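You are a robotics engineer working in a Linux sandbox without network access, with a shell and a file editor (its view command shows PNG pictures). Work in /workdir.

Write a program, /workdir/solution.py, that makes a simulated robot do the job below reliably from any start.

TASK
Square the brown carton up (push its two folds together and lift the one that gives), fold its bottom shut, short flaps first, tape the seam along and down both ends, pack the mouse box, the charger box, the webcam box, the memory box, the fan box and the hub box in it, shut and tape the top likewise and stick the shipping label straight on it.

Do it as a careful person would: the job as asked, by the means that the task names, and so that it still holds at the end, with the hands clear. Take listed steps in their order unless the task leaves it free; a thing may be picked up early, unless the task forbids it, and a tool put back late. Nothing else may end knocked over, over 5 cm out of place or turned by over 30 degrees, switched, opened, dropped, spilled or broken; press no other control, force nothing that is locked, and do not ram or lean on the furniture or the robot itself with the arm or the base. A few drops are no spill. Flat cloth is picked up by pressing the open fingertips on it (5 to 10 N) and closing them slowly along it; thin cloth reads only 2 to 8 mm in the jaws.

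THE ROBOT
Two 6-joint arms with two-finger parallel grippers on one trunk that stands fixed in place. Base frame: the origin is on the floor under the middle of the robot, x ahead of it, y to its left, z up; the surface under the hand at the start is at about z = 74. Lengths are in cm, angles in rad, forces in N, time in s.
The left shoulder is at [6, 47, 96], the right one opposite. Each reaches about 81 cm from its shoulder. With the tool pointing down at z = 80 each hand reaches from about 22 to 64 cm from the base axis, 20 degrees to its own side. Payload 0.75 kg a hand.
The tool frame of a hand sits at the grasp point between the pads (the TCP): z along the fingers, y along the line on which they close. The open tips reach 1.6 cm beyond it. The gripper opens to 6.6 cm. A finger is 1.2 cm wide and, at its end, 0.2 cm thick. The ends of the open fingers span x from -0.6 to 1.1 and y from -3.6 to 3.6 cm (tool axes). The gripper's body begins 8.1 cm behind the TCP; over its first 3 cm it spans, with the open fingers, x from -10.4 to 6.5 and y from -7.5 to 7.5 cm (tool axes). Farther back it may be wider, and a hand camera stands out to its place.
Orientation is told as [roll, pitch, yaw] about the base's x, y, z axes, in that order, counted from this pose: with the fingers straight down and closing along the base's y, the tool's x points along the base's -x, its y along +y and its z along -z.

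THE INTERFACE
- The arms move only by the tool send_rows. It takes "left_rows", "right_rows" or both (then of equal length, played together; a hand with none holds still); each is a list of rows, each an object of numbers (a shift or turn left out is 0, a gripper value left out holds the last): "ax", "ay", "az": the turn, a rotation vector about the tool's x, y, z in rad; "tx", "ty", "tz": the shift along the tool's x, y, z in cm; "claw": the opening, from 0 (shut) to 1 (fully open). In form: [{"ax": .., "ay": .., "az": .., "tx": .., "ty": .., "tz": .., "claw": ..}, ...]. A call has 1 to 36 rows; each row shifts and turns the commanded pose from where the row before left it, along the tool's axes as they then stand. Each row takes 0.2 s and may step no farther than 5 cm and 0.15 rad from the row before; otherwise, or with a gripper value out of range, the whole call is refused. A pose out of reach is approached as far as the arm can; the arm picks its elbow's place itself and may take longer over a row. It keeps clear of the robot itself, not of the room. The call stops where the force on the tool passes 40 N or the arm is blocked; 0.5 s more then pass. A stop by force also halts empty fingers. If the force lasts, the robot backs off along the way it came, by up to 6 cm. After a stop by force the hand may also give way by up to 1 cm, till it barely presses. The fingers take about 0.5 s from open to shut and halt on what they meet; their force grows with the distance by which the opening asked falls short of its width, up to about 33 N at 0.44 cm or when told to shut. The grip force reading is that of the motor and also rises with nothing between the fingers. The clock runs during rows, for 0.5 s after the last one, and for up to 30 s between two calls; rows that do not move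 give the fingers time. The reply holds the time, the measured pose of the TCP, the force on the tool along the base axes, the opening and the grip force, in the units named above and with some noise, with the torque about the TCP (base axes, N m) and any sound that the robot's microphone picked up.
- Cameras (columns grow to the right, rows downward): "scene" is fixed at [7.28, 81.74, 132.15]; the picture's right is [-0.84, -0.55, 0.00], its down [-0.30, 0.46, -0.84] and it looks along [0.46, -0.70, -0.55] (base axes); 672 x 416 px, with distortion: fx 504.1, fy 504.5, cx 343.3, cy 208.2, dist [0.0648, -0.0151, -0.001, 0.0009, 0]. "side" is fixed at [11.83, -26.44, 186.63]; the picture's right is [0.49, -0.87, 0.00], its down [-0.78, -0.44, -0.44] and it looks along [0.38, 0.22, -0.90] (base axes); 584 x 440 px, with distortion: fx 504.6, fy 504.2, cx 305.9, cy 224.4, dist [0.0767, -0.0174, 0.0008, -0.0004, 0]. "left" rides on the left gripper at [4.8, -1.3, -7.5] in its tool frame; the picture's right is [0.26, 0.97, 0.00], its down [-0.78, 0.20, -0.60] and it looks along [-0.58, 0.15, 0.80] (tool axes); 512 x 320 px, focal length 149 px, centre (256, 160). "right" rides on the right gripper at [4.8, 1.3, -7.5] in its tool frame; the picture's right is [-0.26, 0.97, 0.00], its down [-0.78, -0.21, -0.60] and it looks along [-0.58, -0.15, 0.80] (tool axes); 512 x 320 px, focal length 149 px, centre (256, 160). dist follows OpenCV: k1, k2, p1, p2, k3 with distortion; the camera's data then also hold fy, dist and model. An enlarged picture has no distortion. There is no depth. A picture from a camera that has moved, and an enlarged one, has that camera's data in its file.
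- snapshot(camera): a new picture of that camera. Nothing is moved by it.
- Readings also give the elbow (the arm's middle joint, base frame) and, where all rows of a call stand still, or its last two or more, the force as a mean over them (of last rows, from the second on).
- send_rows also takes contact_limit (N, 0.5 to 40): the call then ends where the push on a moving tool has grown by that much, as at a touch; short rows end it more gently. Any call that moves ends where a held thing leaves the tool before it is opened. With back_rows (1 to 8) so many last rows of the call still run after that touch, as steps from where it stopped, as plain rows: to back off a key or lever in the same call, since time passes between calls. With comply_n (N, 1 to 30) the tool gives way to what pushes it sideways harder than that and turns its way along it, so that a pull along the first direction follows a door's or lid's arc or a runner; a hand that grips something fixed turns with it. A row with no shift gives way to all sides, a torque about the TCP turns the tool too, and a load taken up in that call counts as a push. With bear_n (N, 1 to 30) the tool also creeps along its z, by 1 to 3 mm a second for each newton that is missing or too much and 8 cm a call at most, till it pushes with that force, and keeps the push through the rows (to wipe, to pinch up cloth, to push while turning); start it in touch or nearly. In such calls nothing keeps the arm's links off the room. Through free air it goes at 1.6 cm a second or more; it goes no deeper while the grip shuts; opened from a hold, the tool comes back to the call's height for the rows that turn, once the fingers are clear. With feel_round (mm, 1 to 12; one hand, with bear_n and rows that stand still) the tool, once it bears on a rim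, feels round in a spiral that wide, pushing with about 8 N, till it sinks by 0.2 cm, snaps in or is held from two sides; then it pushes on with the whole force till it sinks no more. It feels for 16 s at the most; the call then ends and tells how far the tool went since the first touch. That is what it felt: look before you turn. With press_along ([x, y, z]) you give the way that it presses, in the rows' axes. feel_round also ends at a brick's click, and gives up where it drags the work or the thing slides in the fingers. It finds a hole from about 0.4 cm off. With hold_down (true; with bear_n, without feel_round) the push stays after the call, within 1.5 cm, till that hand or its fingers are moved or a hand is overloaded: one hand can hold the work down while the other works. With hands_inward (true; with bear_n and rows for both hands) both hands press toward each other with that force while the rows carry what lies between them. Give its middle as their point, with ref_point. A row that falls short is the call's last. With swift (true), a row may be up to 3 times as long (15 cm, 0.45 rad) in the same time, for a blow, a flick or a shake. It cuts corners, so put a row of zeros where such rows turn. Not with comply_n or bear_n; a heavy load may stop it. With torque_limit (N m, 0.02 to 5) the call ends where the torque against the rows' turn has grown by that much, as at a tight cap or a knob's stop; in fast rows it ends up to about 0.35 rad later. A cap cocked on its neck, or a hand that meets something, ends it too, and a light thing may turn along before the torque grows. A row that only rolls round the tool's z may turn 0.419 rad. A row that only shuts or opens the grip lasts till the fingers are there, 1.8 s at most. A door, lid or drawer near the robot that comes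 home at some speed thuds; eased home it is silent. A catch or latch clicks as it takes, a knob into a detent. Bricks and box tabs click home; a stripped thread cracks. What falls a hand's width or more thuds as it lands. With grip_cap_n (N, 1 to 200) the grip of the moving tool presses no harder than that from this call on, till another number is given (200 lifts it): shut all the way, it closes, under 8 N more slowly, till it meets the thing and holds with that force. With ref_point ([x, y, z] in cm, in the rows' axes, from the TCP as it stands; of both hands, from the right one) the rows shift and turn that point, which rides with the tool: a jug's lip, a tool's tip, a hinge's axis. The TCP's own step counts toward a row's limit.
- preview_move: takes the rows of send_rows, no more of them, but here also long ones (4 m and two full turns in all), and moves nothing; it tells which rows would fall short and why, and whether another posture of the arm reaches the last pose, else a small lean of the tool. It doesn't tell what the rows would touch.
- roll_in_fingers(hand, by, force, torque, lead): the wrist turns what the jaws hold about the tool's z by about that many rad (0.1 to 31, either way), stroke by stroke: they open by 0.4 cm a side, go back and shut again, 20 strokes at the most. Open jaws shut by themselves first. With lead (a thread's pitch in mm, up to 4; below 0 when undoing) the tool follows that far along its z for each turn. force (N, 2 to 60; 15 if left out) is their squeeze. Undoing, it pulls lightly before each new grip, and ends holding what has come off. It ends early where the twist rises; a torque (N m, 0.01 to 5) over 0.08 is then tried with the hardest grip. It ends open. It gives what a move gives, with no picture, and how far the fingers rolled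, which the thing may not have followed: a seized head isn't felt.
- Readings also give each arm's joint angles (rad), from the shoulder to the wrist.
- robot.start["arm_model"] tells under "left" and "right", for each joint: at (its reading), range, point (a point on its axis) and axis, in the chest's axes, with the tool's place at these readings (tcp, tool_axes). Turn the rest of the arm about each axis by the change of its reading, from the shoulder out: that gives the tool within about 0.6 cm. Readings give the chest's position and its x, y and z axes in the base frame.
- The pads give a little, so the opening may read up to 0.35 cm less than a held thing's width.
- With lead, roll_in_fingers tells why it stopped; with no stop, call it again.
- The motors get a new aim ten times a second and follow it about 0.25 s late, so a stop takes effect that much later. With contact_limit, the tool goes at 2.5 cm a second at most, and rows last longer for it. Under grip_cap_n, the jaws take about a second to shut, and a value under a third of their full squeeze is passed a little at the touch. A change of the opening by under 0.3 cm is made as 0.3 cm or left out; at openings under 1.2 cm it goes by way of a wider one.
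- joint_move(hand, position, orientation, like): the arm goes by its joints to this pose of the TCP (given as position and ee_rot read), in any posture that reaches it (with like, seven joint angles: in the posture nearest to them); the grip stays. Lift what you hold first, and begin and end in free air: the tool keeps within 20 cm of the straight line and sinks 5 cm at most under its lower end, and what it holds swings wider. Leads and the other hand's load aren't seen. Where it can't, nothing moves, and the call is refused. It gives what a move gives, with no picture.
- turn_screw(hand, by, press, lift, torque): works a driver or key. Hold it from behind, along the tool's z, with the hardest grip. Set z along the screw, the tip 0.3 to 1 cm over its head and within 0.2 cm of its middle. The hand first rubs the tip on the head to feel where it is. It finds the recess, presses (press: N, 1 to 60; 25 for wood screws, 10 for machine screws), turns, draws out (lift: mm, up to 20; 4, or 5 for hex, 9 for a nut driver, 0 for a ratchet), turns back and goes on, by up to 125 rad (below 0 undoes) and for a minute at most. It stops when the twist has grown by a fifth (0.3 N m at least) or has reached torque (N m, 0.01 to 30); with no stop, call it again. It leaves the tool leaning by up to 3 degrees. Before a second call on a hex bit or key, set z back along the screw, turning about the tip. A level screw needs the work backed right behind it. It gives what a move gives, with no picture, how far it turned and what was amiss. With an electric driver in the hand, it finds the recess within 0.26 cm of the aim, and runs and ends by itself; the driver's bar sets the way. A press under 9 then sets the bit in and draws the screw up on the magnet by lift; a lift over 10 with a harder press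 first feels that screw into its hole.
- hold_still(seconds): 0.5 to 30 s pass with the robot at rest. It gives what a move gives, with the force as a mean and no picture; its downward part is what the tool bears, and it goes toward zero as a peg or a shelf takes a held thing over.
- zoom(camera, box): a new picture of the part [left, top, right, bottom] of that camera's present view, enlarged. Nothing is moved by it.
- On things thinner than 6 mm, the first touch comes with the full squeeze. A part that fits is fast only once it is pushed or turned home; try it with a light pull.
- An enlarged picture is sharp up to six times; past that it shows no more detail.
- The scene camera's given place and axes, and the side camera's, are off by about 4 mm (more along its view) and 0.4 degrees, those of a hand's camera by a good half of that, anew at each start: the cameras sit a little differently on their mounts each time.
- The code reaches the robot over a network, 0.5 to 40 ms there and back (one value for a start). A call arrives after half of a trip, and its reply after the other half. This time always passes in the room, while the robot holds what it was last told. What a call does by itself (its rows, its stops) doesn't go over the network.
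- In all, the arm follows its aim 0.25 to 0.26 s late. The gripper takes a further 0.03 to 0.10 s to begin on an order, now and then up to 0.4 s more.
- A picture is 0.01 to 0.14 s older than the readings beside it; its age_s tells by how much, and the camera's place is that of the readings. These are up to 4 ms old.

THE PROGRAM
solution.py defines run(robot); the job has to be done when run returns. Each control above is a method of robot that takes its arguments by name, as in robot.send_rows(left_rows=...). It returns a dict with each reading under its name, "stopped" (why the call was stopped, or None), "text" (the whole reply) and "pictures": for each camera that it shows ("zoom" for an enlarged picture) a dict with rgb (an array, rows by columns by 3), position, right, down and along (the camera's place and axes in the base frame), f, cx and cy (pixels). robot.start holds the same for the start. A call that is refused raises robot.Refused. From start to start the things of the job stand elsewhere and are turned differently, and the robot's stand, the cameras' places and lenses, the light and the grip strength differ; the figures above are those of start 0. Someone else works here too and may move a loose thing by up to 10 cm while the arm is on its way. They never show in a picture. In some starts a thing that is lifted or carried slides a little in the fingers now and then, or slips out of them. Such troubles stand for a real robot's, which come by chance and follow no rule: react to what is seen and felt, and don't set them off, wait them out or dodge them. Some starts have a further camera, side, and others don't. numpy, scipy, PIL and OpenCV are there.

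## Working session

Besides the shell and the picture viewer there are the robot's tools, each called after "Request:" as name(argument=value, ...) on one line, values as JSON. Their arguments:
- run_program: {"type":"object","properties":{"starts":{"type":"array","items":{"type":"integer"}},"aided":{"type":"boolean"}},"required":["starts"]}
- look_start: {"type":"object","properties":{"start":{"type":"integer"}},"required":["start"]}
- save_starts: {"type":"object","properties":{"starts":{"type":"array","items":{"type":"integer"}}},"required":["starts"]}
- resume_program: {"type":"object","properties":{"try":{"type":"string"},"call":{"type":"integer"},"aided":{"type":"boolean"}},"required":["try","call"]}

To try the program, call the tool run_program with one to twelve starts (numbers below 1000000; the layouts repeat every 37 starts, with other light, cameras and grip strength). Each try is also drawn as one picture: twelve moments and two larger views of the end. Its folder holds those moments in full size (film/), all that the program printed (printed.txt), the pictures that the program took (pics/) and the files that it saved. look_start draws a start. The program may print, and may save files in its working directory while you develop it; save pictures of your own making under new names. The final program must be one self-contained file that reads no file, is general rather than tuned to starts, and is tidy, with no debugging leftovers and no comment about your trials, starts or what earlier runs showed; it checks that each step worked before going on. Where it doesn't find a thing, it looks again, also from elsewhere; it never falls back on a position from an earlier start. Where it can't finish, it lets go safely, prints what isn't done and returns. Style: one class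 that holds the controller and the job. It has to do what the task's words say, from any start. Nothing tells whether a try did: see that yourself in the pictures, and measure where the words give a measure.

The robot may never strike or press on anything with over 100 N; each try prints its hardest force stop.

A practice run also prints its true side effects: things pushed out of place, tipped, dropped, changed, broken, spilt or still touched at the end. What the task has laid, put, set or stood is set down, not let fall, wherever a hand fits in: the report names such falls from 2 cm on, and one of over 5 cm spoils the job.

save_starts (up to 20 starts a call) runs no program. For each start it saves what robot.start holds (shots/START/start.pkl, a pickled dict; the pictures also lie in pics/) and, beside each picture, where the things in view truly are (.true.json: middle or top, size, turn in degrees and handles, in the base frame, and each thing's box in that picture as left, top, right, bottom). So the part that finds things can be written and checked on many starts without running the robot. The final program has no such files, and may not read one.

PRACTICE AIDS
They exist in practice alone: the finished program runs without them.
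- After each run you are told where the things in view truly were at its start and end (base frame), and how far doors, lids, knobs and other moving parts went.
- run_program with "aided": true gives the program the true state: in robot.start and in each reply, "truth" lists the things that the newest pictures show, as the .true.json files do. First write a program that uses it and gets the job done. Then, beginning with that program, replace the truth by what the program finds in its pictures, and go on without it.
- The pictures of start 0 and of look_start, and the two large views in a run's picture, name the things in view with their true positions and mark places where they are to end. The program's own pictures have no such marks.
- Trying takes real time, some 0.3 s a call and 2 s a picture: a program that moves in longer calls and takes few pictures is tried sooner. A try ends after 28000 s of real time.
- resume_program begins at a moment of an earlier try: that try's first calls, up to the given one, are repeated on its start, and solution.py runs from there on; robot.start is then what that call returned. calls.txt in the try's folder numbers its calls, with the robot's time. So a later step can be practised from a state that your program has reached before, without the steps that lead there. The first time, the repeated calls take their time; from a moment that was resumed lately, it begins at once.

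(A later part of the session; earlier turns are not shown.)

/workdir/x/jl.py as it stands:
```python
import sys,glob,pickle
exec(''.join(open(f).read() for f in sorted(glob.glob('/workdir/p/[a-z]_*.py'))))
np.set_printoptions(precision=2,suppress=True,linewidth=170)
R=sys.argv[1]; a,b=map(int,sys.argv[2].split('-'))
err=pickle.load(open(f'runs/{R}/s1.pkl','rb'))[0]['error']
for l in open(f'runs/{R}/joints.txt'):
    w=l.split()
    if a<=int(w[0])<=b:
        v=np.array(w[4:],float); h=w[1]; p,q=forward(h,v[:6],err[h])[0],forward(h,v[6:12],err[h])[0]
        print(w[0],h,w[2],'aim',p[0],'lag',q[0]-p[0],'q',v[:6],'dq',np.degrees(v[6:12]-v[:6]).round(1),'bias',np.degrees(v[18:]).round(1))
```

```bash
cd /workdir && sed -i 's/s2.pkl/s1.pkl/' x/jl.py && python3 x/jl.py 113_start300 120-150; ls runs/113_start300 | head -80; cat p/f_look.py
```

```text
120 left move aim [32.47 18.33 77.2 ] lag [-0.36  0.33 -0.26] q [-0.8   0.48  1.94 -0.07  0.69 -1.16] dq [-0.   0.1  0.5 -0.1  0.2  0.1] bias [ 0.   0.   0.8  0.1 -0.2 -0.1]
121 left grip aim [32.47 18.33 77.2 ] lag [-0.35  0.36 -0.34] q [-0.8   0.48  1.94 -0.07  0.69 -1.16] dq [-0.   0.2  0.5  0.   0.1  0.1] bias [ 0.   0.   0.8  0.1 -0.2 -0.1]
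122 left move aim [32.47 18.33 84.2 ] lag [-0.24  0.19 -0.39] q [-0.8   0.32  1.9  -0.07  0.89 -1.16] dq [-0.2  0.4  0.2  0.3  0.1 -0.3] bias [ 0.   0.   0.6  0.1 -0.1 -0.1]
123 left travel aim [56.28 33.   84.86] lag [0.08 0.18 0.04] q [-0.25  0.71  1.2  -0.07  1.21 -0.28] dq [ 0.2  0.1 -0.3  0.1  0.2 -0.1] bias [ 0.   0.   0.2  0.  -0.  -0. ]
124 left move aim [56.28 33.   83.66] lag [0.04 0.16 0.05] q [-0.25  0.72  1.21 -0.07  1.18 -0.27] dq [ 0.2 -0.1  0.2 -0.1 -0.2  0.2] bias [ 0.   0.   0.2  0.  -0.  -0. ]
125 left move aim [56.28 33.   82.46] lag [ 0.05  0.16 -0.05] q [-0.25  0.74  1.22 -0.07  1.16 -0.27] dq [ 0.2  0.1 -0.  -0.1 -0.   0.2] bias [ 0.   0.   0.1  0.  -0.  -0. ]
126 left move aim [56.28 33.   81.26] lag [-0.02  0.15  0.08] q [-0.25  0.76  1.23 -0.07  1.13 -0.27] dq [ 0.2 -0.3  0.4 -0.2 -0.2  0.4] bias [ 0.   0.   0.1  0.  -0.  -0. ]
127 left move aim [56.28 33.   80.06] lag [-0.06  0.16  0.03] q [-0.25  0.78  1.24 -0.07  1.1  -0.27] dq [ 0.2 -0.1  0.1 -0.2  0.2  0.4] bias [ 0.   0.   0.1  0.  -0.  -0. ]
128 left move aim [56.28 33.   78.86] lag [-0.03  0.13 -0.06] q [-0.25  0.8   1.24 -0.07  1.08 -0.27] dq [ 0.2  0.1 -0.  -0.3  0.1  0.4] bias [ 0.   0.   0.1  0.  -0.  -0. ]
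129 left move aim [56.28 33.   76.86] lag [-0.01  0.01 -0.  ] q [-0.25  0.83  1.25 -0.07  1.04 -0.27] dq [ 0.1  0.1 -0.2 -0.3  0.2  0.4] bias [ 0.   0.   0.1  0.  -0.  -0. ]
130 left grip aim [56.28 33.   76.86] lag [-0.06  0.11 -0.39] q [-0.25  0.83  1.25 -0.07  1.04 -0.27] dq [ 0.1  0.3  0.3 -0.  -0.5  0.3] bias [ 0.   0.   0.1  0.  -0.  -0. ]
131 left move aim [56.28 33.   83.86] lag [ 0.08  0.15 -0.45] q [-0.25  0.72  1.21 -0.07  1.19 -0.27] dq [ 0.2  0.7 -0.4 -0.1  0.1 -0.2] bias [ 0.   0.   0.1  0.  -0.  -0. ]
135 left travel aim [62.24 16.34 84.91] lag [ 0.09 -0.15 -0.21] q [-0.52  0.98  0.71  0.07  1.12 -1.37] dq [-0.1  0.6 -0.9 -0.1  0.2 -0.2] bias [ 0.  0.  0.  0. -0. -0.]
139 left move aim [62.11 16.23 80.91] lag [-0.04 -0.14 -0.04] q [-0.52  1.02  0.76  0.09  1.03 -1.43] dq [-0.1  0.1 -0.1 -0.  -0.   0.2] bias [ 0.  0.  0.  0. -0. -0.]
143 left move aim [62.11 16.23 77.91] lag [-0.22 -0.   -0.45] q [-0.52  1.07  0.77  0.1   0.97 -1.44] dq [-0.1  0.6 -0.6 -0.1  0.8 -0. ] bias [ 0.  0.  0.  0. -0. -0.]
144 left grip aim [62.11 16.23 77.91] lag [-0.1  -0.1  -0.52] q [-0.52  1.07  0.77  0.1   0.97 -1.44] dq [-0.1  0.7 -0.6 -0.1  0.2 -0. ] bias [ 0.  0.  0.  0. -0. -0.]
145 left grip aim [62.11 16.23 77.91] lag [-0.1  -0.1  -0.52] q [-0.52  1.07  0.77  0.1   0.97 -1.44] dq [-0.1  0.7 -0.6 -0.1  0.2 -0. ] bias [ 0.  0.  0.  0. -0. -0.]
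146 left move aim [60.48 16.38 82.64] lag [-0.12 -0.14 -0.51] q [-0.54  0.92  0.9   0.1   0.99 -1.45] dq [-0.2  0.5  0.1 -0.  -0.3 -0.2] bias [ 0.  0.  0.  0. -0. -0.]
147 left move aim [58.85 16.54 91.36] lag [-0.04 -0.14 -0.28] q [-0.55  0.77  0.9   0.09  1.15 -1.43] dq [-0.1  0.6 -0.7 -0.1  0.5 -0.2] bias [ 0.  0.  0.  0. -0. -0.]
148 right grip aim [ 28.76 -53.37 106.63] lag [-0.36 -0.08 -0.13] q [-0.3  -0.4   1.95  0.    1.6   0.  ] dq [-0.2 -0.6  0.7 -0.3 -0.1 -0.2] bias [0. 0. 0. 0. 0. 0.]
149 right move aim [ 28.64 -53.81 111.61] lag [-0.08 -0.02 -0.08] q [-0.32 -0.38  1.77  0.    1.76 -0.  ] dq [ 0.1 -0.2  0.3 -0.3 -0.2 -0.2] bias [0. 0. 0. 0. 0. 0.]
150 right move aim [ 28.51 -54.24 120.59] lag [-0.11 -0.09 -0.04] q [-0.33 -0.28  1.37  0.01  2.07  0.01] dq [-0.2 -0.1  0.2 -0.1  0.1 -0.2] bias [0. 0. 0. 0. 0. 0.]
calls.txt
e144.pkl
e164.pkl
e187.pkl
e207.pkl
e227.pkl
e241.pkl
f0064_hub.jpg
f0071_hub.jpg
f0086_hub.jpg
f0090_memory.jpg
f0094_memory.jpg
f0109_memory.jpg
f0113_mouse.jpg
f0119_mouse.jpg
f0134_mouse.jpg
f0138_webcam.jpg
f0142_webcam.jpg
f0154_carton.jpg
f0158_webcam.jpg
f0162_webcam.jpg
f0174_carton.jpg
f0178_webcam.jpg
f0185_webcam.jpg
f0197_carton.jpg
f0201_webcam.jpg
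f0205_webcam.jpg
f0217_carton.jpg
f0221_webcam.jpg
f0225_webcam.jpg
f0237_carton.jpg
f0241_webcam.jpg
f0251_carton.jpg
film
film.png
joints.txt
log.txt
pics
printed.txt
s0.pkl
s1.pkl
solution.py
    # ------------------------------------------------------------ looking

    def picture(self, camera, box):
        joints = self.joints(camera) if camera in HANDS else None
        hidden = np.vstack([PLATFORM] + [grown(self.arm_solids(hand), .3) for hand in HANDS])
        view = view_of(camera, self.robot.zoom(camera=camera, box=box)['pictures']['zoom'], joints, hidden)
        view.pose = camera_pose(view, self.error[camera])
        view.wood = wood_in(view, grown(self.solids(), 1), self.wood[camera])
        return view

    def look(self, point, radius, hands=(), fixed=True):
        """Enlarged pictures of what is round the point, from these hands and from the fixed cameras."""
        views = []
        for camera, picture in self.cameras.items():
            if camera in hands or fixed and camera not in HANDS:
                eye, axes = compose(self.at(camera), self.mount[camera]) if camera in HANDS else self.mount[camera]
                local, size = (point - eye) @ axes, vec(*picture['rgb'].shape[1::-1])
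                scale = picture['f'] / max(local[2], 1)
                middle, half = local[:2] * scale + (picture['cx'], picture['cy']), radius * scale * vec(1.3, 1)
                low, high = np.clip([middle - half, middle + half], 0, size)
                if local[2] > 1 and (high - low).min() > 12:
                    views.append(self.picture(camera, np.r_[low, high].astype(int).tolist()))
        return views

    def look_around(self):
        """Pictures of the whole table, from the fixed cameras and from many postures of the free hands."""
        free = [hand for hand in HANDS if not self.arm[hand].held]
        self.park(*free)
        views = [view for point in ((48, 38, 76), (62, 3, 82), (48, -36, 76)) for view in self.look(vec(*point), 24)]
        for hand in free:
            for joints in CALIBRATION_POSTURES * MIRROR[hand]:
                if gap_between(hand_points(self.tool(hand, joints), FULL_OPENING), self.solids()) > 4:
                    self.travel(hand, joints)
                    self.wait(.5)
                    views.append(self.picture(hand, [76, 0, 436, 225]))
            self.park(hand)
        return views

    def peer(self, hand, eyes, point, radius):
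        """Pictures of the point from the first of these places that the hand's camera can reach, if there is one."""
        obstacles = self.obstacles(hand)
        for eye, roll in itertools.product(eyes, np.radians((0, 30, -30, 60, -60, 90, -90, 120, -120, 150, -150, 180))):
            axes = axes_from(point - eye, np.cross(point - eye, UP)) @ turn(UP * roll) @ turn(-.35 * AHEAD)
            pose = compose((eye, axes), inverse(self.mount[hand]))
            joints = backward(hand, pose, self.error[hand], margin=.1)
            if joints is not None and gap_between(hand_points(pose, FULL_OPENING), obstacles) > 2:
                self.travel(hand, joints, FULL_OPENING)
                return self.look(point, radius, [hand], fixed=False)
        return []

    def spot(self, name, item, views, half=None, loose=(), slack=0.):
        """The thing as the views show it, near its place or in a field round that; None if they do not."""
        axes = np.abs(item.pose[1].T)
        freedom = np.r_[axes @ ON_TABLE[:3], axes @ ON_TABLE[3:], [.1 * (i in loose) for i in range(len(item.angles))]]
        match = best_match(item, views, self.solids(name), np.maximum(freedom, .2) if upset(item) else freedom, half)
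        if not match:
            return None
        needed = .8 if name == 'carton' else 1.12 if upset(item) else .85 if apart(match.pose, item.pose) < 2 else .97
        return match if match.rating + slack > needed else None

    def spot_fallen(self, name, views, half):
        """The thing however it has come to lie: on the table, or on or in the carton."""
        carton = solids_of(self.things['carton'])

        def supported(match):
            on_table = corners(solids_of(match))[..., 2].min() < TABLE + .5
            return on_table == (gap_between(at_height(match.pose[0], TABLE + .4)[None], carton) > .5)

        matches = filter(None, (self.spot(name, guess, views, half) for guess in falls(self.things[name])))
        return max(filter(supported, matches), key=lambda match: match.rating - .06 * upset(match), default=None)

    def find(self, name, hands=(), loose=()):
        """Looks where a thing is expected, then round about, then from many places."""
        item = self.things[name]
        ends = corners(solids_of(item)).reshape(-1, 3)
        middle, radius = ends.mean(0), norm(np.ptp(ends, axis=0)) * .45 + 3
        match = (self.spot(name, item, self.look(middle, radius, hands), None, loose)
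                 or self.spot(name, item, self.look(middle, radius + 12, hands), (13, 13), loose))
        if not match and name in BOXES:
            match = self.spot_fallen(name, self.look_around(), (35, 60))
        elif not match:
            match = self.spot(name, item, self.look_around(), (35, 60), loose)
        if not match:
            raise RuntimeError(f'the {name} is not to be seen')
        self.things[name] = thing(match.kind, match.pose[0], 0, match.angles, match.pose[1])
        if upset(match):
            raise RuntimeError(f'the {name} box does not lie flat')
        for hand, arm in self.arm.items():
            if arm.held == name:
                self.hold(hand, name, arm.load)
        return self.things[name]

    def find_fallen(self, name, hand):
        """Looks for a thing that has slipped out of the hand."""
        self.things[name] = falls(self.things[name])[0]
        views = self.look(self.things[name].pose[0], 20, [hand], fixed=False)
        self.park(hand)
        match = self.spot_fallen(name, views + self.look(self.things[name].pose[0], 20), (14, 14))
        if match:
            self.things[name] = thing(name, match.pose[0], axes=match.pose[1])

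    def hover(self, name, runs, opening=None):
        """Brings the hands to the first of their poses at a thing, and makes sure that it is there."""
        for _ in range(4):
            before = self.things[name].pose
            for hand, poses in runs.items():
                self.approach(hand, poses, before, opening)
            after = self.find(name, list(runs)).pose
            if apart(before, after) < 2:
                return after
        raise RuntimeError(f'the {name} does not stay in place')

    def close_in(self, hand, name, grasp, opening, height):
        """Brings the open fingers close above their place on a thing, and makes sure that it is still there."""
        for _ in range(3):
            frame = self.hover(name, {hand: [shifted(grasp, (height + 4) * UP), grasp]}, opening)
            self.move({hand: [shifted(grasp, height * UP)]}, 10, frame)
            self.settle(hand)
            if apart(frame, self.find(name, [hand]).pose) < .6:
                return frame
        raise RuntimeError(f'the {name} does not stay in place')

    def gauge(self, hand, freedom):
        """Looks how the held thing sits in the fingers, between which it may have slid or pivoted."""
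        arm = self.arm[hand]
        item, others = self.things[arm.held], self.solids(arm.held)
        radius = norm(np.ptp(corners(solids_of(item)).reshape(-1, 3), axis=0)) / 2 + 3
        views = self.look(item.pose[0], radius, [hand])
        images = [evidence(view, item, others) for view in views]

        def pivoted(angle):
            place, axes = compose(self.at(hand), compose((0 * UP, turn(ACROSS * angle)), arm.grasp))
            match = fit(thing(item.kind, place, axes=axes), views, others, freedom, (2., 1., .5))
            colour = search(match, views, images, 0, [0])[1]
            match.rating = match.quality + colour / 2 - (0 if angle == 0 else .14 if colour > .35 else 9)
            return match

        match = max(map(pivoted, .09 * np.arange(-5, 6)), key=lambda match: match.rating)
        if match.quality > .5:
            item.pose = match.pose
            self.hold(hand, arm.held, arm.load)

    def learn_table(self, views, solids):
        """Learns the colour that the wood has in each camera, and where it gives way to the white table on the left."""
        for camera in self.cameras:
            colours = [table_colours(view, solids) for view in views if view.camera == camera]
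            self.wood[camera] = np.median(np.vstack([255 * WOOD] + colours), 0)
        for view in views:
            view.wood = wood_in(view, solids, self.wood[view.camera])
        images = [balanced(view)[1] for view in views]
        for strip in grid(vec(50, 58, TABLE), 18, 16, 1):
            self.wood_end = strip[0, 1]
            saturation = np.concatenate([sample(image, project(view, strip)[None])[0][in_sight(view, strip, solids)]
                                         for view, image in zip(views, images)])
            if np.sum(saturation < .16) > .7 * len(saturation):
                break

    def survey(self):
        """Calibrates arms and cameras against each other, and finds the things."""
        for hand in HANDS:
            self.sync(hand)
        self.things = {}
        views = self.look_around()
        rays = matched_rays(views)
        if adjust(views, self.error, rays, (.08, .04, .02, .01, .005, .003)) < 100:
            raise RuntimeError('the cameras share too little to be calibrated')

        def locate(name, guess, half):
            match = self.spot(name, guess, views, half, slack=.2)
            if not match:
                raise RuntimeError(f'the {name} is not to be seen')
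            self.things[name] = match

        flat = thing('lying', (40, 8, TABLE), -SQUARE, (np.radians(88), 0, 0, 0, 0))
        self.learn_table(views, grown(solids_of(flat), 4))
        locate('carton', flat, (22, 25))
        self.learn_table(views, grown(self.solids(), 1))
        locate('gun', thing('gun', (44, -32, TABLE + REST_HEIGHT['gun'])), (20, 28))
        locate('feeder', thing('feeder', (52, -46, TABLE + REST_HEIGHT['feeder'])), (26, 24))
        for name in 'mouse', 'webcam', 'memory', 'fan', 'charger', 'hub':
            guess = thing(name, (52, self.wood_end / 2 - 14, TABLE + BOXES[name][2] / 2))
            locate(name, guess, (24, self.wood_end / 2 + 10))
        for _ in range(2):
            adjust(views, self.error, rays, (.003, .002), list(self.things.values()))
            for name, item in self.things.items():
                self.things[name] = fit(item, views, self.solids(name), np.r_[ON_TABLE, 0 * item.angles], (.6, .4))
        self.things = {name: thing(item.kind, item.pose[0], 0, item.angles, item.pose[1])
                       for name, item in self.things.items()}
        self.lay_out_work()
```

```bash
cd /workdir && grep -n "" runs/113_start300/log.txt | sed -n 1,60p | cut -c1-220; sed -n 140,147p runs/113_start300/calls.txt | cut -c1-400; cat tail.py | head -120
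```

```text
1:STEP 0 find the things  call 0 t 0 real 0
2:   60 spot carton lying [43.84  1.29 74.  ] yaw -90.4 [88.  0.  0.  0.  0.] q0.73 c0.75 moved 7.7 |  bab=0 bat=0 baw=178 frb=0 frt=0 leb=0 let=0 lew=2 rib=-0 rit=-0 riw=2 | locate:1332 survey:1339
3:   60 spot gun gun [ 42.16 -42.41  76.9 ] yaw -2.7 q0.80 c0.79 moved 10.6 | err [-0.44  0.09  0.  ] 0.3 tilt 0 | locate:1332 survey:1341
4:   60 spot feeder feeder [ 63.67 -56.63  81.5 ] yaw -6.3 q0.75 c0.79 moved 15.8 | err [-0.53  0.07  0.  ] 0.7 | locate:1332 survey:1342
5:   60 spot mouse mouse [32.56 18.24 75.9 ] yaw 19.4 q0.81 c0.84 moved 20.7 | err [-0.64 -0.06  0.  ] 0.4 tilt 0 | locate:1332 survey:1345
6:   60 spot webcam webcam [62.77 16.14 76.3 ] yaw 43.9 q0.79 c0.62 moved 11.9 | err [-0.63  0.04  0.  ] -0.1 tilt 0 | locate:1332 survey:1345
7:   60 spot memory memory [44.76 21.3  75.  ] yaw 66.3 q0.80 c0.89 moved 12.6 | err [-0.54 -0.    0.  ] 0.3 tilt 0 | locate:1332 survey:1345
8:   60 spot fan fan [ 64.81 -10.99  75.2 ] yaw 79.1 q0.81 c0.87 moved 25.4 | err [-0.59  0.11  0.  ] 0.1 tilt 0 | locate:1332 survey:1345
9:   60 spot charger charger [41.74 33.92 75.7 ] yaw 21.8 q0.68 c0.44 moved 25.1 | err [-0.66 -0.08  0.  ] 0.8 tilt 0 | locate:1332 survey:1345
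10:   60 spot hub hub [54.54 27.74 75.2 ] yaw 85.8 q0.78 c0.66 moved 16.9 | err [-0.66  0.04  0.  ] -1.2 tilt 0 | locate:1332 survey:1345
11:STEP 1 make room wood_end 50.0 y0 9 call 60 t 107 real 209
12:   64 spot hub hub [54.57 27.84 75.2 ] yaw 87.5 q0.82 c0.66 moved 0.1 | err [-0.63  0.14  0.  ] 0.5 tilt 0 | hover:1271 close_in:1279 take_box:1445
13:   71 spot hub hub [54.55 27.84 75.2 ] yaw 87.0 q0.88 c0.67 moved 0.0 | err [-0.65  0.14  0.  ] 0.0 tilt 0 | close_in:1282 take_box:1445 move_box:1517
14:   86 spot hub hub [48.93 43.45 75.2 ] yaw 149.4 q0.87 c0.61 moved 0.1 | err [-0.67  0.15  0.  ] 0.4 tilt 0 | set_box_down:1476 move_box:1518 make_room:1526
15:   90 spot memory memory [44.74 21.37 75.  ] yaw 66.6 q0.86 c0.82 moved 0.1 | err [-0.56  0.07  0.  ] 0.6 tilt 0 | hover:1271 close_in:1279 take_box:1445
16:   94 spot memory memory [44.78 21.38 75.  ] yaw 66.0 q0.89 c0.86 moved 0.0 | err [-0.52  0.08  0.  ] 0.0 tilt 0 | close_in:1282 take_box:1445 move_box:1517
17:   109 spot memory memory [57.85 42.07 75.  ] yaw 59.9 q0.81 c0.86 moved 0.2 | err [-0.65  0.07  0.  ] -0.1 tilt 0 | set_box_down:1476 move_box:1518 make_room:1526
18:   113 spot mouse mouse [32.47 18.33 75.9 ] yaw 19.3 q0.83 c0.83 moved 0.0 | err [-0.73  0.03  0.  ] 0.3 tilt 0 | hover:1271 close_in:1279 take_box:1445
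19:   119 spot mouse mouse [32.46 18.35 75.9 ] yaw 19.4 q0.80 c0.84 moved 0.0 | err [-0.74  0.05  0.  ] 0.4 tilt 0 | close_in:1282 take_box:1445 move_box:1517
20:   134 spot mouse mouse [56.62 32.91 75.9 ] yaw 0.1 q0.80 c0.84 moved 0.2 | err [-0.68  0.11  0.  ] 0.1 tilt 0 | set_box_down:1476 move_box:1518 make_room:1526
21:   138 spot webcam webcam [62.63 16.18 76.3 ] yaw 45.1 q0.81 c0.73 moved 0.2 | err [-0.77  0.08  0.  ] 1.1 tilt 0 | hover:1271 close_in:1279 take_box:1445
22:   142 spot webcam webcam [62.69 16.07 76.3 ] yaw 43.5 q0.79 c0.69 moved 0.1 | err [-0.71 -0.03  0.  ] -0.5 tilt 0 | close_in:1282 take_box:1445 move_box:1517
23:ERROR 1 144 RuntimeError('the webcam box is not in the fingers') ['make_room:1526', 'move_box:1517', 'take_box:1455']
24:RECOVER 144
25:   154 spot carton lying [43.91  1.36 74.  ] yaw -90.6 [89.  0.  0.  0.  0.] q0.79 c0.79 moved 0.1 | err [-0.59  0.06 -0.2 ] 0.4 bat=0 baw=178 frb=0 frt=0 leb=0 let=0 lew=2 | recover:2206 recover:2341 <genexpr>:2225
26:STEP 1 make room wood_end 50.0 y0 9 call 154 t 223 real 268
27:   158 spot webcam webcam [62.62 16.3  76.3 ] yaw 44.1 q0.80 c0.74 moved 0.2 | err [-0.68  0.1   0.  ] 0.1 tilt 0 | hover:1271 close_in:1279 take_box:1445
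28:   162 spot webcam webcam [62.62 16.23 76.3 ] yaw 43.4 q0.78 c0.70 moved 0.1 | err [-0.68  0.03  0.  ] -0.6 tilt 0 | close_in:1282 take_box:1445 move_box:1517
29:ERROR 1 164 RuntimeError('the webcam box is not in the fingers') ['make_room:1526', 'move_box:1517', 'take_box:1455']
30:RECOVER 164
31:   174 spot carton lying [43.9   1.38 74.  ] yaw -90.5 [89.  0.  0.  0.  0.] q0.81 c0.67 moved 0.0 | err [-0.6   0.08 -0.2 ] 0.5 bat=0 baw=178 frb=0 frt=0 leb=0 let=0 lew=2 | recover:2206 recover:2341 <genexpr>:2225
32:STEP 1 make room wood_end 50.0 y0 9 call 174 t 248 real 282
33:   178 spot webcam webcam [62.51 16.42 76.3 ] yaw 44.2 q0.81 c0.72 moved 0.2 | err [-0.69  0.12  0.  ] 0.2 tilt 0 | hover:1271 close_in:1279 take_box:1445
34:   185 spot webcam webcam [62.49 16.4  76.3 ] yaw 44.7 q0.80 c0.69 moved 0.0 | err [-0.71  0.1   0.  ] 0.7 tilt 0 | close_in:1282 take_box:1445 move_box:1517
35:ERROR 1 187 RuntimeError('the webcam box is not in the fingers') ['make_room:1526', 'move_box:1517', 'take_box:1455']
36:RECOVER 187
37:   197 spot carton lying [43.9   1.38 74.  ] yaw -90.6 [89.  0.  0.  0.  0.] q0.81 c0.74 moved 0.0 | err [-0.6   0.08 -0.2 ] 0.4 bat=0 baw=178 frb=0 frt=0 leb=0 let=0 lew=2 | recover:2206 recover:2341 <genexpr>:2225
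38:STEP 1 make room wood_end 50.0 y0 9 call 197 t 277 real 297
39:   201 spot webcam webcam [62.52 16.43 76.3 ] yaw 44.1 q0.80 c0.73 moved 0.0 | err [-0.68  0.13  0.  ] 0.1 tilt 0 | hover:1271 close_in:1279 take_box:1445
40:   205 spot webcam webcam [62.46 16.3  76.3 ] yaw 44.6 q0.78 c0.68 moved 0.1 | err [-0.74 -0.    0.  ] 0.6 tilt 0 | close_in:1282 take_box:1445 move_box:1517
41:ERROR 1 207 RuntimeError('the webcam box is not in the fingers') ['make_room:1526', 'move_box:1517', 'take_box:1455']
42:RECOVER 207
43:   217 spot carton lying [43.89  1.38 74.  ] yaw -90.5 [89.  0.  0.  0.  0.] q0.81 c0.74 moved 0.0 | err [-0.61  0.08 -0.2 ] 0.5 bat=0 baw=178 frb=0 frt=0 leb=0 let=0 lew=2 | recover:2206 recover:2341 <genexpr>:2225
44:STEP 1 make room wood_end 50.0 y0 9 call 217 t 303 real 311
45:   221 spot webcam webcam [62.73 16.77 76.3 ] yaw 44.1 q0.80 c0.71 moved 0.5 | err [-0.47  0.37  0.  ] 0.1 tilt 0 | hover:1271 close_in:1279 take_box:1445
46:   225 spot webcam webcam [62.74 16.8  76.3 ] yaw 44.0 q0.82 c0.68 moved 0.0 | err [-0.46  0.4   0.  ] 0.0 tilt 0 | close_in:1282 take_box:1445 move_box:1517
47:ERROR 1 227 RuntimeError('the webcam box is not in the fingers') ['make_room:1526', 'move_box:1517', 'take_box:1455']
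48:RECOVER 227
49:   237 spot carton lying [43.9   1.39 74.  ] yaw -90.5 [89.  0.  0.  0.  0.] q0.81 c0.69 moved 0.0 | err [-0.6   0.09 -0.2 ] 0.5 bat=0 baw=178 frb=0 frt=0 leb=0 let=0 lew=2 | recover:2206 recover:2341 <genexpr>:2225
50:STEP 1 make room wood_end 50.0 y0 9 call 237 t 328 real 327
51:   241 spot webcam webcam [66.04 14.96 76.3 ] yaw 44.4 q0.77 c0.42 moved 3.8 | err [-2.26 -1.04  0.  ] 0.4 tilt 0 | hover:1271 close_in:1279 take_box:1445
52:ERROR 1 241 RuntimeError('a pose is out of reach') ['make_room:1526', 'move_box:1517', 'take_box:1445', 'close_in:1279', 'hover:1270', 'approach:1157']
53:RECOVER 241
54:   251 spot carton lying [43.91  1.37 74.  ] yaw -90.5 [89.  0.  0.  0.  0.] q0.80 c0.69 moved 0.0 | err [-0.59  0.07 -0.2 ] 0.5 bat=0 baw=178 frb=0 frt=0 leb=0 let=0 lew=2 | recover:2206 recover:2341 <module>:74
55:END call 251 t 350 real 338
140 204.1 s zoom
141 204.2 s zoom
142 204.2 s zoom
143 205.5 s send_rows
144 207.0 s send_rows
145 208.5 s send_rows
146 210.1 s send_rows
147 212.2 s send_rows


# ======================= DEV TAIL
import pickle, sys, time, traceback, re, os
np.set_printoptions(precision=2, suppress=True, linewidth=190)
LOG = open('log.txt', 'w', buffering=1)
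JL = open('joints.txt', 'w', buffering=1)
def log(*a): print(*a, file=LOG)
def caller():
    f = sys._getframe(2); out = []
    while f and len(out) < 3:
        n = f.f_code.co_name
        if n not in ('move', 'play', 'find', 'spot', 'move_gun', 'wrapped', 'run', 'work', '<lambda>', 'call', 'attempt'): out.append('%s:%d' % (n, f.f_lineno))
        if n == 'wrapped': break
        f = f.f_back
    return ' '.join(out)
class Proxy:
    def __init__(s, r): s.r = r; s.n = 0; s.start = r.start; s.Refused = r.Refused; s.T = {}; s.t = 0; s.fresh = {}
    def __getattr__(s, k):
        def call(**kw):
            try: out = getattr(s.r, k)(**kw)
            except s.Refused as e: log('  REFUSED', k, str(e)[:200]); raise
            s.n += 1; s.t = out.get('t', s.t)
            for t in out.get('truth') or []: s.T[t['name']] = t; s.fresh[t['name']] = s.n
            for l in out['text'].split('\n'):
                if 'heard' in l or 'out of reach' in l: log('   ', s.n, l[:160])
            if out.get('stopped'): log('  STOPPED', s.n, out['stopped'])
            return out
        return call
def truth_of(P, name, item):
    T = P.robot.T; ok = lambda n: n in T and P.robot.fresh[n] > P.robot.n - 6
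    def d(c, yaw, per):
        return 'err %s %.1f' % (item.pose[0] - c, np.degrees(wrap(heading(item.pose[1][:, 0]) - np.radians(yaw), per)))
    if name in BOXES and ok(name + ' box'):
        t = T[name + ' box']; return d(t['centre'], t['yaw'], SQUARE) + ' tilt %s' % t.get('tilt')
    if name == 'gun' and ok('red tape gun'): t = T['red tape gun']; return d(t['centre'], t['yaw'], 2 * np.pi) + ' tilt %s' % t.get('tilt')
    if name in ('feeder', 'label') and ok('shipping label'): t = T['shipping label']; return d(t['centre'], t['yaw'], SQUARE)
    if name == 'carton':
        s = ''
        if ok('brown carton'):
            t = T['brown carton']; s = 'T %s %s' % (t['centre'], t['yaw'])
            if item.kind == 'lying': s = d(t['centre'], t['yaw'], SQUARE)
            else:
                c = [compose(item.pose, (k * HALF_WIDTH * mix(ACROSS, AHEAD, item.angles[0]) + k * .15 * ACROSS, np.eye(3)))[0] for k in (1, -1)]
                c = min(c, key=lambda c: norm(c - t['centre'])); s = 'err %s %.1f' % (c - t['centre'], np.degrees(wrap(heading(item.pose[1][:, 0]) - np.radians(t['yaw']), SQUARE)))
        return s + ' ' + ' '.join('%s%s=%.0f' % (n.split()[2][0] + n.split()[2][1], n.split()[3][0], t['now']) for n, t in sorted(T.items()) if 'now' in t and 'carton' in n and ok(n))
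    return ''
def overlay(views, items, name):
    ims = []
    for v in views[:8]:
        im = v.rgb[..., ::-1].copy()
        for it in items:
            e = world_edges(it); m = edge_marks(v, e, solids_of(it), .5)
            for a, b in project(v, e[m.index]) if m else (): cv2.line(im, tuple((a * 16).astype(int).tolist()), tuple(((a + .6 * (b - a)) * 16).astype(int).tolist()), (255, 0, 255), 1, cv2.LINE_AA, 4)
        ims.append(cv2.resize(im, (int(330 * im.shape[1] / im.shape[0]), 330), interpolation=cv2.INTER_AREA))
    if ims: cv2.imwrite(name + '.jpg', np.hstack(ims))
def show(item): return '%s %s yaw %.1f%s' % (item.kind, item.pose[0], np.degrees(heading(item.pose[1][:, 0])), ' %s' % np.degrees(item.angles).round() if len(item.angles) else '')
def keep(views):
    return [SimpleNamespace(**{**vars(v), 'shades': None, 'rgb': cv2.imencode('.jpg', v.rgb, [1, 97])[1]}) for v in views]
def bare(it): return thing(it.kind, it.pose[0], 0, it.angles, it.pose[1])
def dump(s, f): pickle.dump(({**{k: v for k, v in vars(s).items() if k not in ('robot', 'last') and not callable(v)}, 'things': {n: bare(t) for n, t in s.things.items()}}, s.robot.n), open(f, 'wb'))
class Dev(Packer):
    def spot(s, name, item, views, *a, **k):
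        global best_match
        real, got = best_match, []
        def spy(*a, **k): got.append(real(*a, **k)); return got[-1]
        best_match = spy
        try: m = super().spot(name, item, views, *a, **k)
        finally: best_match = real
        g = m or got[-1]; tag = 'f%04d_%s' % (s.robot.n, name)
        if g:
            log('  ', s.robot.n, 'spot' if m else 'MISS', name, show(g), 'q%.2f c%.2f' % (g.quality, getattr(g, 'colour', 0)), 'moved %.1f' % norm(g.pose[0] - item.pose[0]), '|', truth_of(s, name, g), '|', caller())
            if len(views) < 9: overlay(views, [g], tag)
        else: log('  ', s.robot.n, 'NOTHING', name)
        if (len(views) < 9 or not m) and OPT.get('keep'): pickle.dump((name, bare(item), keep(views), a, s.solids(name), s.robot.T), open(tag + '.pkl', 'wb'))
        return m
    def look(s, *a, **k):
        s.last = super().look(*a, **k); return s.last
    def gauge(s, hand, *a, **k):
        name = s.arm[hand].held; before = s.arm[hand].grasp; it = s.things[name]; old = thing(it.kind, it.pose[0], 0, it.angles, it.pose[1])
        out = super().gauge(hand, *a, **k); g = s.arm[hand].grasp; tag = 'f%04d_held' % s.robot.n
        log('  ', s.robot.n, 'gauge', name, 'slid', before[1].T @ (g[0] - before[0]), np.degrees(turn_of(before[1].T @ g[1])).round(1), 'w %.2f' % s.width(hand), '|', truth_of(s, name, s.things[name]), '|', caller())
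        overlay(s.last, [s.things[name]], tag)
        if OPT.get('keep'): pickle.dump((name, old, keep(s.last), a, s.solids(name), s.robot.T), open(tag + '.pkl', 'wb'))
        return out
    def check_tape(s):
        views = []; look = s.look
        s.look = lambda *a, **k: (views.append(look(*a, **k)), views[-1])[1]
        def tracer(frame, ev, arg):
            if frame.f_code.co_name != 'check_tape': return None
            if ev == 'return' and 'excess' in frame.f_locals: log('   tape', frame.f_locals['excess'])
            return tracer
        sys.settrace(tracer)
        try: super().check_tape()
        finally:
            sys.settrace(None); del s.look
            if len(views) > 1: overlay(sum(views, []), [], 'f%04d_tape' % s.robot.n)
    def play(s, paths, *a, **k):
        try: return super().play(paths, *a, **k)
        finally:
            for h in paths: a = s.arm[h]; JL.write(' '.join([str(s.robot.n), h, sys._getframe(1).f_code.co_name, str(a.load)] + ['%.5f' % x for x in np.r_[a.wish, s.joints(h), a.way, a.bias]]) + '\n')
            if OPT.get('v', 1): log('    .', s.robot.n, 't%.0f' % s.robot.t, ' '.join('%s %s lag%s F%s w%.2f%s' % (h[0], s.at(h)[0].round(1), s.lag(h).round(1), np.round(s.reading[h + '_force']), s.width(h), ' T%.2f h%.1f' % (s.reading[h + '_torque'][1], s.roller_height()) if s.arm[h].held == 'gun' else '') for h in paths), caller())
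            if OPT.get('film') and s.robot.n >= OPT['film'] and sys._getframe(1).f_code.co_name != 'settle':
                n = s.robot.n; overlay(Packer.look(s, np.mean([s.at(h)[0] for h in paths], 0), OPT.get('rad', 12)), [], 'f%04d_film' % n); s.robot.n = n
            if s.robot.n >= OPT.get('stop', 1e9): raise SystemExit
    def recover(s):
        if OPT.get('tries') == 0: raise SystemExit
        s.last = None
        log('RECOVER', s.robot.n)
        try: return super().recover()
        except Exception as e:
            dump(s, 'e%d.pkl' % s.robot.n); log('ERROR rec', s.robot.n, repr(e), ['%s:%d' % (x.name, x.lineno) for x in traceback.extract_tb(e.__traceback__)[1:] if x.name not in ('play', 'spot')]); raise
    def steps(s):
        def wrap_step(i, title, step):
            def wrapped():
                s.last = None
                if i not in s.saved: dump(s, 's%d.pkl' % i)
                s.saved.append(i)
                log('STEP', i, title, 'wood_end %s y0 %.0f' % (s.wood_end, s.flat_place[0][1]) if i == 1 else '', 'call', s.robot.n, 't %.0f' % s.robot.t, 'real %.0f' % (time.time() - T0))
                try: return step()
```

```bash
cd /workdir && cat p/d_poses.py | sed -n 1,168p; cat p/b_things.py | sed -n 1,40p
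```

```text
# ---------------------------------------------------------------- where the hands go
# These poses are in the axes of the thing that is worked on. A side is 1 for the left hand and -1
# for the right one. The angles of walls, flaps and the tape gun are in degrees here.

def at_fold(side, along, height, lean):
    """Open fingers at a fold of the flat carton, leaning away from it."""
    return fingertips(vec(along, 0, height), mix(-UP, side * AHEAD, lean), -side * AHEAD)


def under_wall(angle, radius=13., push=0.):
    """Open fingers behind the wall that rises from the flat carton."""
    along, _, height = radius * mix(AHEAD, UP, np.radians(angle))
    return at_fold(-1, HALF_LENGTH - push + along, CARD + height, min(1.1, .55 + .35 * np.radians(angle)))


def pinning(height, back=0.):
    """Shut fingers that hold the lying carton down by its lowest flap."""
    way = mix(ACROSS, AHEAD, .4)
    return fingertips(vec(-2, -12.1, height) - back * way, mix(-UP, way, .87), -UP)


def pinching(side, back=0.):
    """Fingers round the upper flap of the tube's left wall."""
    axes = axes_from(mix(-UP, side * AHEAD, .6), -side * AHEAD)
    return vec(-4 * side, 8.15 + .22 * back, 11.4) - back * axes[:, 2], axes


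def round_flap(index, angles, lean, flip, back):
    """Fingers round the middle of an upper flap, as it stands."""
    out = (AHEAD, -AHEAD, ACROSS, -ACROSS)[index - 1]
    hinge = out * (HALF_LENGTH, HALF_WIDTH, 0) + CARD / 2 * out + (SHORT_HINGE if index < 3 else LONG_HINGE) * UP
    along = mix(UP, -out, angles[index])
    axes = axes_from(-along, flip * np.cross(out, UP)) @ turn(ACROSS * lean)
    return hinge + 5.5 * along - (TIP + back) * axes[:, 2], axes


def beside_flap(hinge, out, angle, radius, proud):
    """A point off the outer face of a flap that has turned inward by the angle."""
    return hinge + radius * mix(UP, -out, np.radians(angle)) + proud * mix(out, UP, np.radians(angle))


def at_short_corner(side, angle, radius=5., across=5.8):
    """Shut fingers behind a short flap, near the wall that the other hand holds."""
    out = -side * AHEAD
    point = beside_flap(vec(-10.9 * side, across, SHORT_HINGE), out, angle, radius, .45)
    return fingertips(point, .35 * ACROSS - UP - (.45 if angle < 126 else .2) * out, -ACROSS)


def at_short_middle(side, angle):
    """Shut fingers behind the middle of a short flap: the far one for the left hand."""
    point = beside_flap(vec(10.9 * side, -.5 * side, SHORT_HINGE), side * AHEAD, angle, 5.5, .5)
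    return fingertips(point, mix(-UP, -side * ACROSS, .45), -side * ACROSS)


def leaning(side, point, lean=1.):
    """Shut fingers that lean out to their own side, flat face down."""
    return fingertips(point, mix(-UP, -side * ACROSS, lean), -AHEAD)


def behind_long_flap(side, angle, radius, down=0.):
    """Shut fingers behind a long flap; toward the seam the right ones move on, so that they pass the left ones."""
    hinge = vec(-2 if side > 0 else np.interp(angle, (55, 90), (-2, 1)), 7.85 * side, LONG_HINGE - down)
    return leaning(side, beside_flap(hinge, side * ACROSS, angle, radius, .33))


def folding_long_flap(side, angle):
    """Both hands need the same long lever, or the carton slides off; at the end the right one makes way."""
    radii, downs = ((6.4, 6), (0, .75)) if side > 0 else ((6.7, 4.55), (0, 1.8))
    radius, down = np.interp(angle, (45, 90), radii), np.interp(angle, (45, 90), downs)
    return behind_long_flap(side, angle, radius, down)


def inside_long_flap(side, angle):
    point = beside_flap(vec(0, 7.85 * side, LONG_HINGE), side * ACROSS, angle, 6, -.35)
    return leaning(side, point, .3 - .12 * np.radians(angle))


def at_long_edge(side, angle):
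    """A finger's face against the free edge of a long flap that is spread outward."""
    lean = np.interp(angle, (-90, -60, -30), (.8, .58, .4))
    edge = beside_flap(vec(-2, 8.15 * side, LONG_HINGE), side * ACROSS, angle, FLAP, 0)
    return leaning(side, edge + 3 * mix(-UP, -side * ACROSS, lean - .26), lean)


def clamping(side, point, roll, gap):
    """Open fingertips square on a long wall, beside the point."""
    axes = turn(ACROSS * (roll + .15)) @ axes_from(-side * ACROSS, -UP)
    return point + side * (HALF_WIDTH + CARD + gap + TIP) * ACROSS, axes


def shoving(gap):
    """Open fingertips low on the left wall."""
    return fingertips(vec(0, 8.6 + gap, -.6), -ACROSS - .36 * UP, -UP)


AT_HANDLE = vec(-4.8, -1.7, 0), DOWNWARD
ROUND_HANDLE = 3.8


def rolling(along, height, tilt, skew=0.):
    """The tape gun, hanging with its roller over the seam; the skew sets in as it tilts back."""
    axes = turn(UP * skew * max(0, tilt - 10) / 50) @ axes_from(-ACROSS, mix(-UP, AHEAD, np.radians(tilt)))
    return vec(along, 0, LID + height) - axes @ ROLLER, axes


def reared(pull, pitch, swing):
    """The tape gun in the axes of its place: raised on its tip, pulled along, and swung round its roll."""
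    tip, raised = ROLLER + vec(.65, 0, -2.9), turn(pitch * ACROSS)
    axes = turn(-swing * UP) @ raised
    return tip + pull + raised @ (ROLL - tip) - axes @ ROLL, axes


# The way of the label's near end: off the feeder, and down on the carton round the place of its far edge.
LABEL_EDGE = vec(5.7, -4.05, LID)
PEELING = [vec(along - 4.3, 0, rise)
           for along, rise in ((-4, 7), (-3, 0), (0, 0), (0, 1.1), (.7, 3), (2.5, 7), (4, 13))]
LAYING = [LABEL_EDGE + radius * mix(-AHEAD, UP, np.radians(angle))
          for angle, radius in ((65, 15), (55, 12), (47, 9.8), (35, 9.8), (22, 9.7), (11.5, 9.5))]


def at_label(point, swing):
    """Fingers above and below the near end of a label."""
    axes = axes_from(mix(AHEAD, -UP, .6), -ACROSS) @ turn(ACROSS * swing)
    return point - TIP * axes[:, 2], axes


def gripping(size, flip, lift, shift, tilt=0., roll=0., skew=0.):
    """Fingers round a box, and their opening; None if they do not fit it so."""
    across = size[(flip + 1) % 2]
    need = across / np.cos(skew) + 1.3 * abs(np.tan(skew)) + 1.6 * abs(np.tan(roll))
    axes = turn(UP * (flip * SQUARE + skew)) @ turn(AHEAD * roll) @ turn(ACROSS * tilt) @ DOWNWARD
    opening = min(FULL_OPENING, need + 1.8)
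    height = max(lift, .35 + .6 * abs(axes[2, 0]) + opening / 2 * abs(axes[2, 1]), size[2] - 2.2)
    if need > 6.15 or height + across / 2 * abs(axes[2, 1]) > size[2] - .6:
        return None
    tip = (height - size[2] / 2) * UP - shift * mix(AHEAD, ACROSS, flip * SQUARE)
    return (tip - TIP * axes[:, 2], axes), opening


def awkwardness(lean):
    return np.abs(lean) @ (1, 3, 2)


LEANS = sorted(np.radians(list(itertools.product((0, -12, 12, -24, 24, -35, 35, -45, 45, -52, 52), (0, -8, 8, -15, 15),
                                                 (0, -12, 12, -24, 24)))), key=awkwardness)

# How each box is packed, in this order: where the middle of its bottom comes to lie, the way of its
# long side, the way that it leans in the hand and by how many degrees, and where it is held (height
# and shift). The low boxes lie at the ends, under the short flaps.
PACKING = {name: SimpleNamespace(place=vec(*place), way=way, out=out, lean=np.radians(lean),
                                 lift=lift, shift=shift, aside=aside)
           for name, place, way, out, lean, lift, shift, aside in (
               ('hub', (6.2, 3.3, 0), ACROSS, AHEAD, 25, 1.1, -2.2, 0),
               ('fan', (7.15, -4, 0), ACROSS, AHEAD, 25, 1.1, 1.3, 0),
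               ('memory', (-6.5, -1.5, 0), ACROSS, -AHEAD, 25, .8, 0, 0),
               ('webcam', (0, 5.5, 0), -AHEAD, ACROSS, 15, 3.2, 1.8, -1.2),
               ('mouse', (0, -3.05, -.2), ACROSS, AHEAD, 0, 1.6, 0, 1.4),
               ('charger', (0, -2.5, 3.6), ACROSS, AHEAD, 0, 1.2, 0, 0))}
FLOOR = -4.4


def packed(name):
    """The pose in the carton at which a box is let go: on its inner edge, if it leans."""
    plan, size = PACKING[name], BOXES[name]
    lean = turn(np.cross(plan.out, UP) * plan.lean)
    edge = plan.place + FLOOR * UP - size[1] / 2 * plan.out
    return edge + lean @ (size[1] * plan.out + size[2] * UP) / 2, lean @ turn(UP * heading(plan.way))

# ---------------------------------------------------------------- the things
# A thing has a kind, a pose and, if it is the carton, the angles of its shear and of its upper
# flaps (far, near, left, right: 0 is upright, a quarter turn is shut).

BOXES = {'hub': vec(7.4, 3.6, 2.4), 'fan': vec(5.5, 5.5, 2.4), 'memory': vec(8, 4.2, 2),
         'webcam': vec(7, 5, 4.6), 'mouse': vec(9.6, 5.6, 3.8), 'charger': vec(9, 4.8, 3.4)}
HALF_LENGTH, HALF_WIDTH, CARD, FLAP = 11., 8., .3, 8.1
SHORT_HINGE, LONG_HINGE, LID = 4.7, 5.1, 5.35
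SQUARE = np.pi / 2
LABEL = vec(11.4, 7.6, .02)
ROLL, ROLLER = vec(3.6, .85, 0), vec(14.15, -5.05, 0)
REST_HEIGHT = {'lying': 0., 'tube': 13.1, 'crate': 5.2, 'gun': 2.9, 'feeder': 7.5}


def thing(kind, place, yaw=0., angles=(), axes=None):
    return SimpleNamespace(kind=kind, pose=(vec(*place), turn(UP * yaw) if axes is None else axes), angles=vec(*angles))


def carton_solids(angles, lower):
    """Walls and flaps round the carton's middle: x along the long walls, z along the tube."""
    across = mix(ACROSS, AHEAD, angles[0])
    walls = ((HALF_LENGTH * AHEAD, across, HALF_WIDTH, SHORT_HINGE),
             (-HALF_LENGTH * AHEAD, -across, HALF_WIDTH, SHORT_HINGE),
             (HALF_WIDTH * across, -AHEAD, HALF_LENGTH, LONG_HINGE),
             (-HALF_WIDTH * across, AHEAD, HALF_LENGTH, LONG_HINGE))
    solids = []
    for (middle, along, half, hinge), upper in zip(walls, angles[1:]):
        out = np.cross(along, UP)
        solids.append(block((0, -half, -hinge), (CARD, half, hinge), (middle, axes_from(UP, out))))
        for up, angle in ((UP, upper), (-UP, lower)):
            pose = middle + CARD / 2 * out + hinge * up, axes_from(mix(up, -out, angle), mix(out, up, angle))
            solids.append(block((-CARD / 2, .2 - half, 0), (CARD / 2, half - .2, FLAP), pose))
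    return np.array(solids)


def lying_middle(shear):
    """The pose of the tube in the axes of the wall that it lies on."""
    return HALF_WIDTH * mix(UP, AHEAD, shear) + (CARD + .05) * UP, turn(AHEAD * SQUARE)
```

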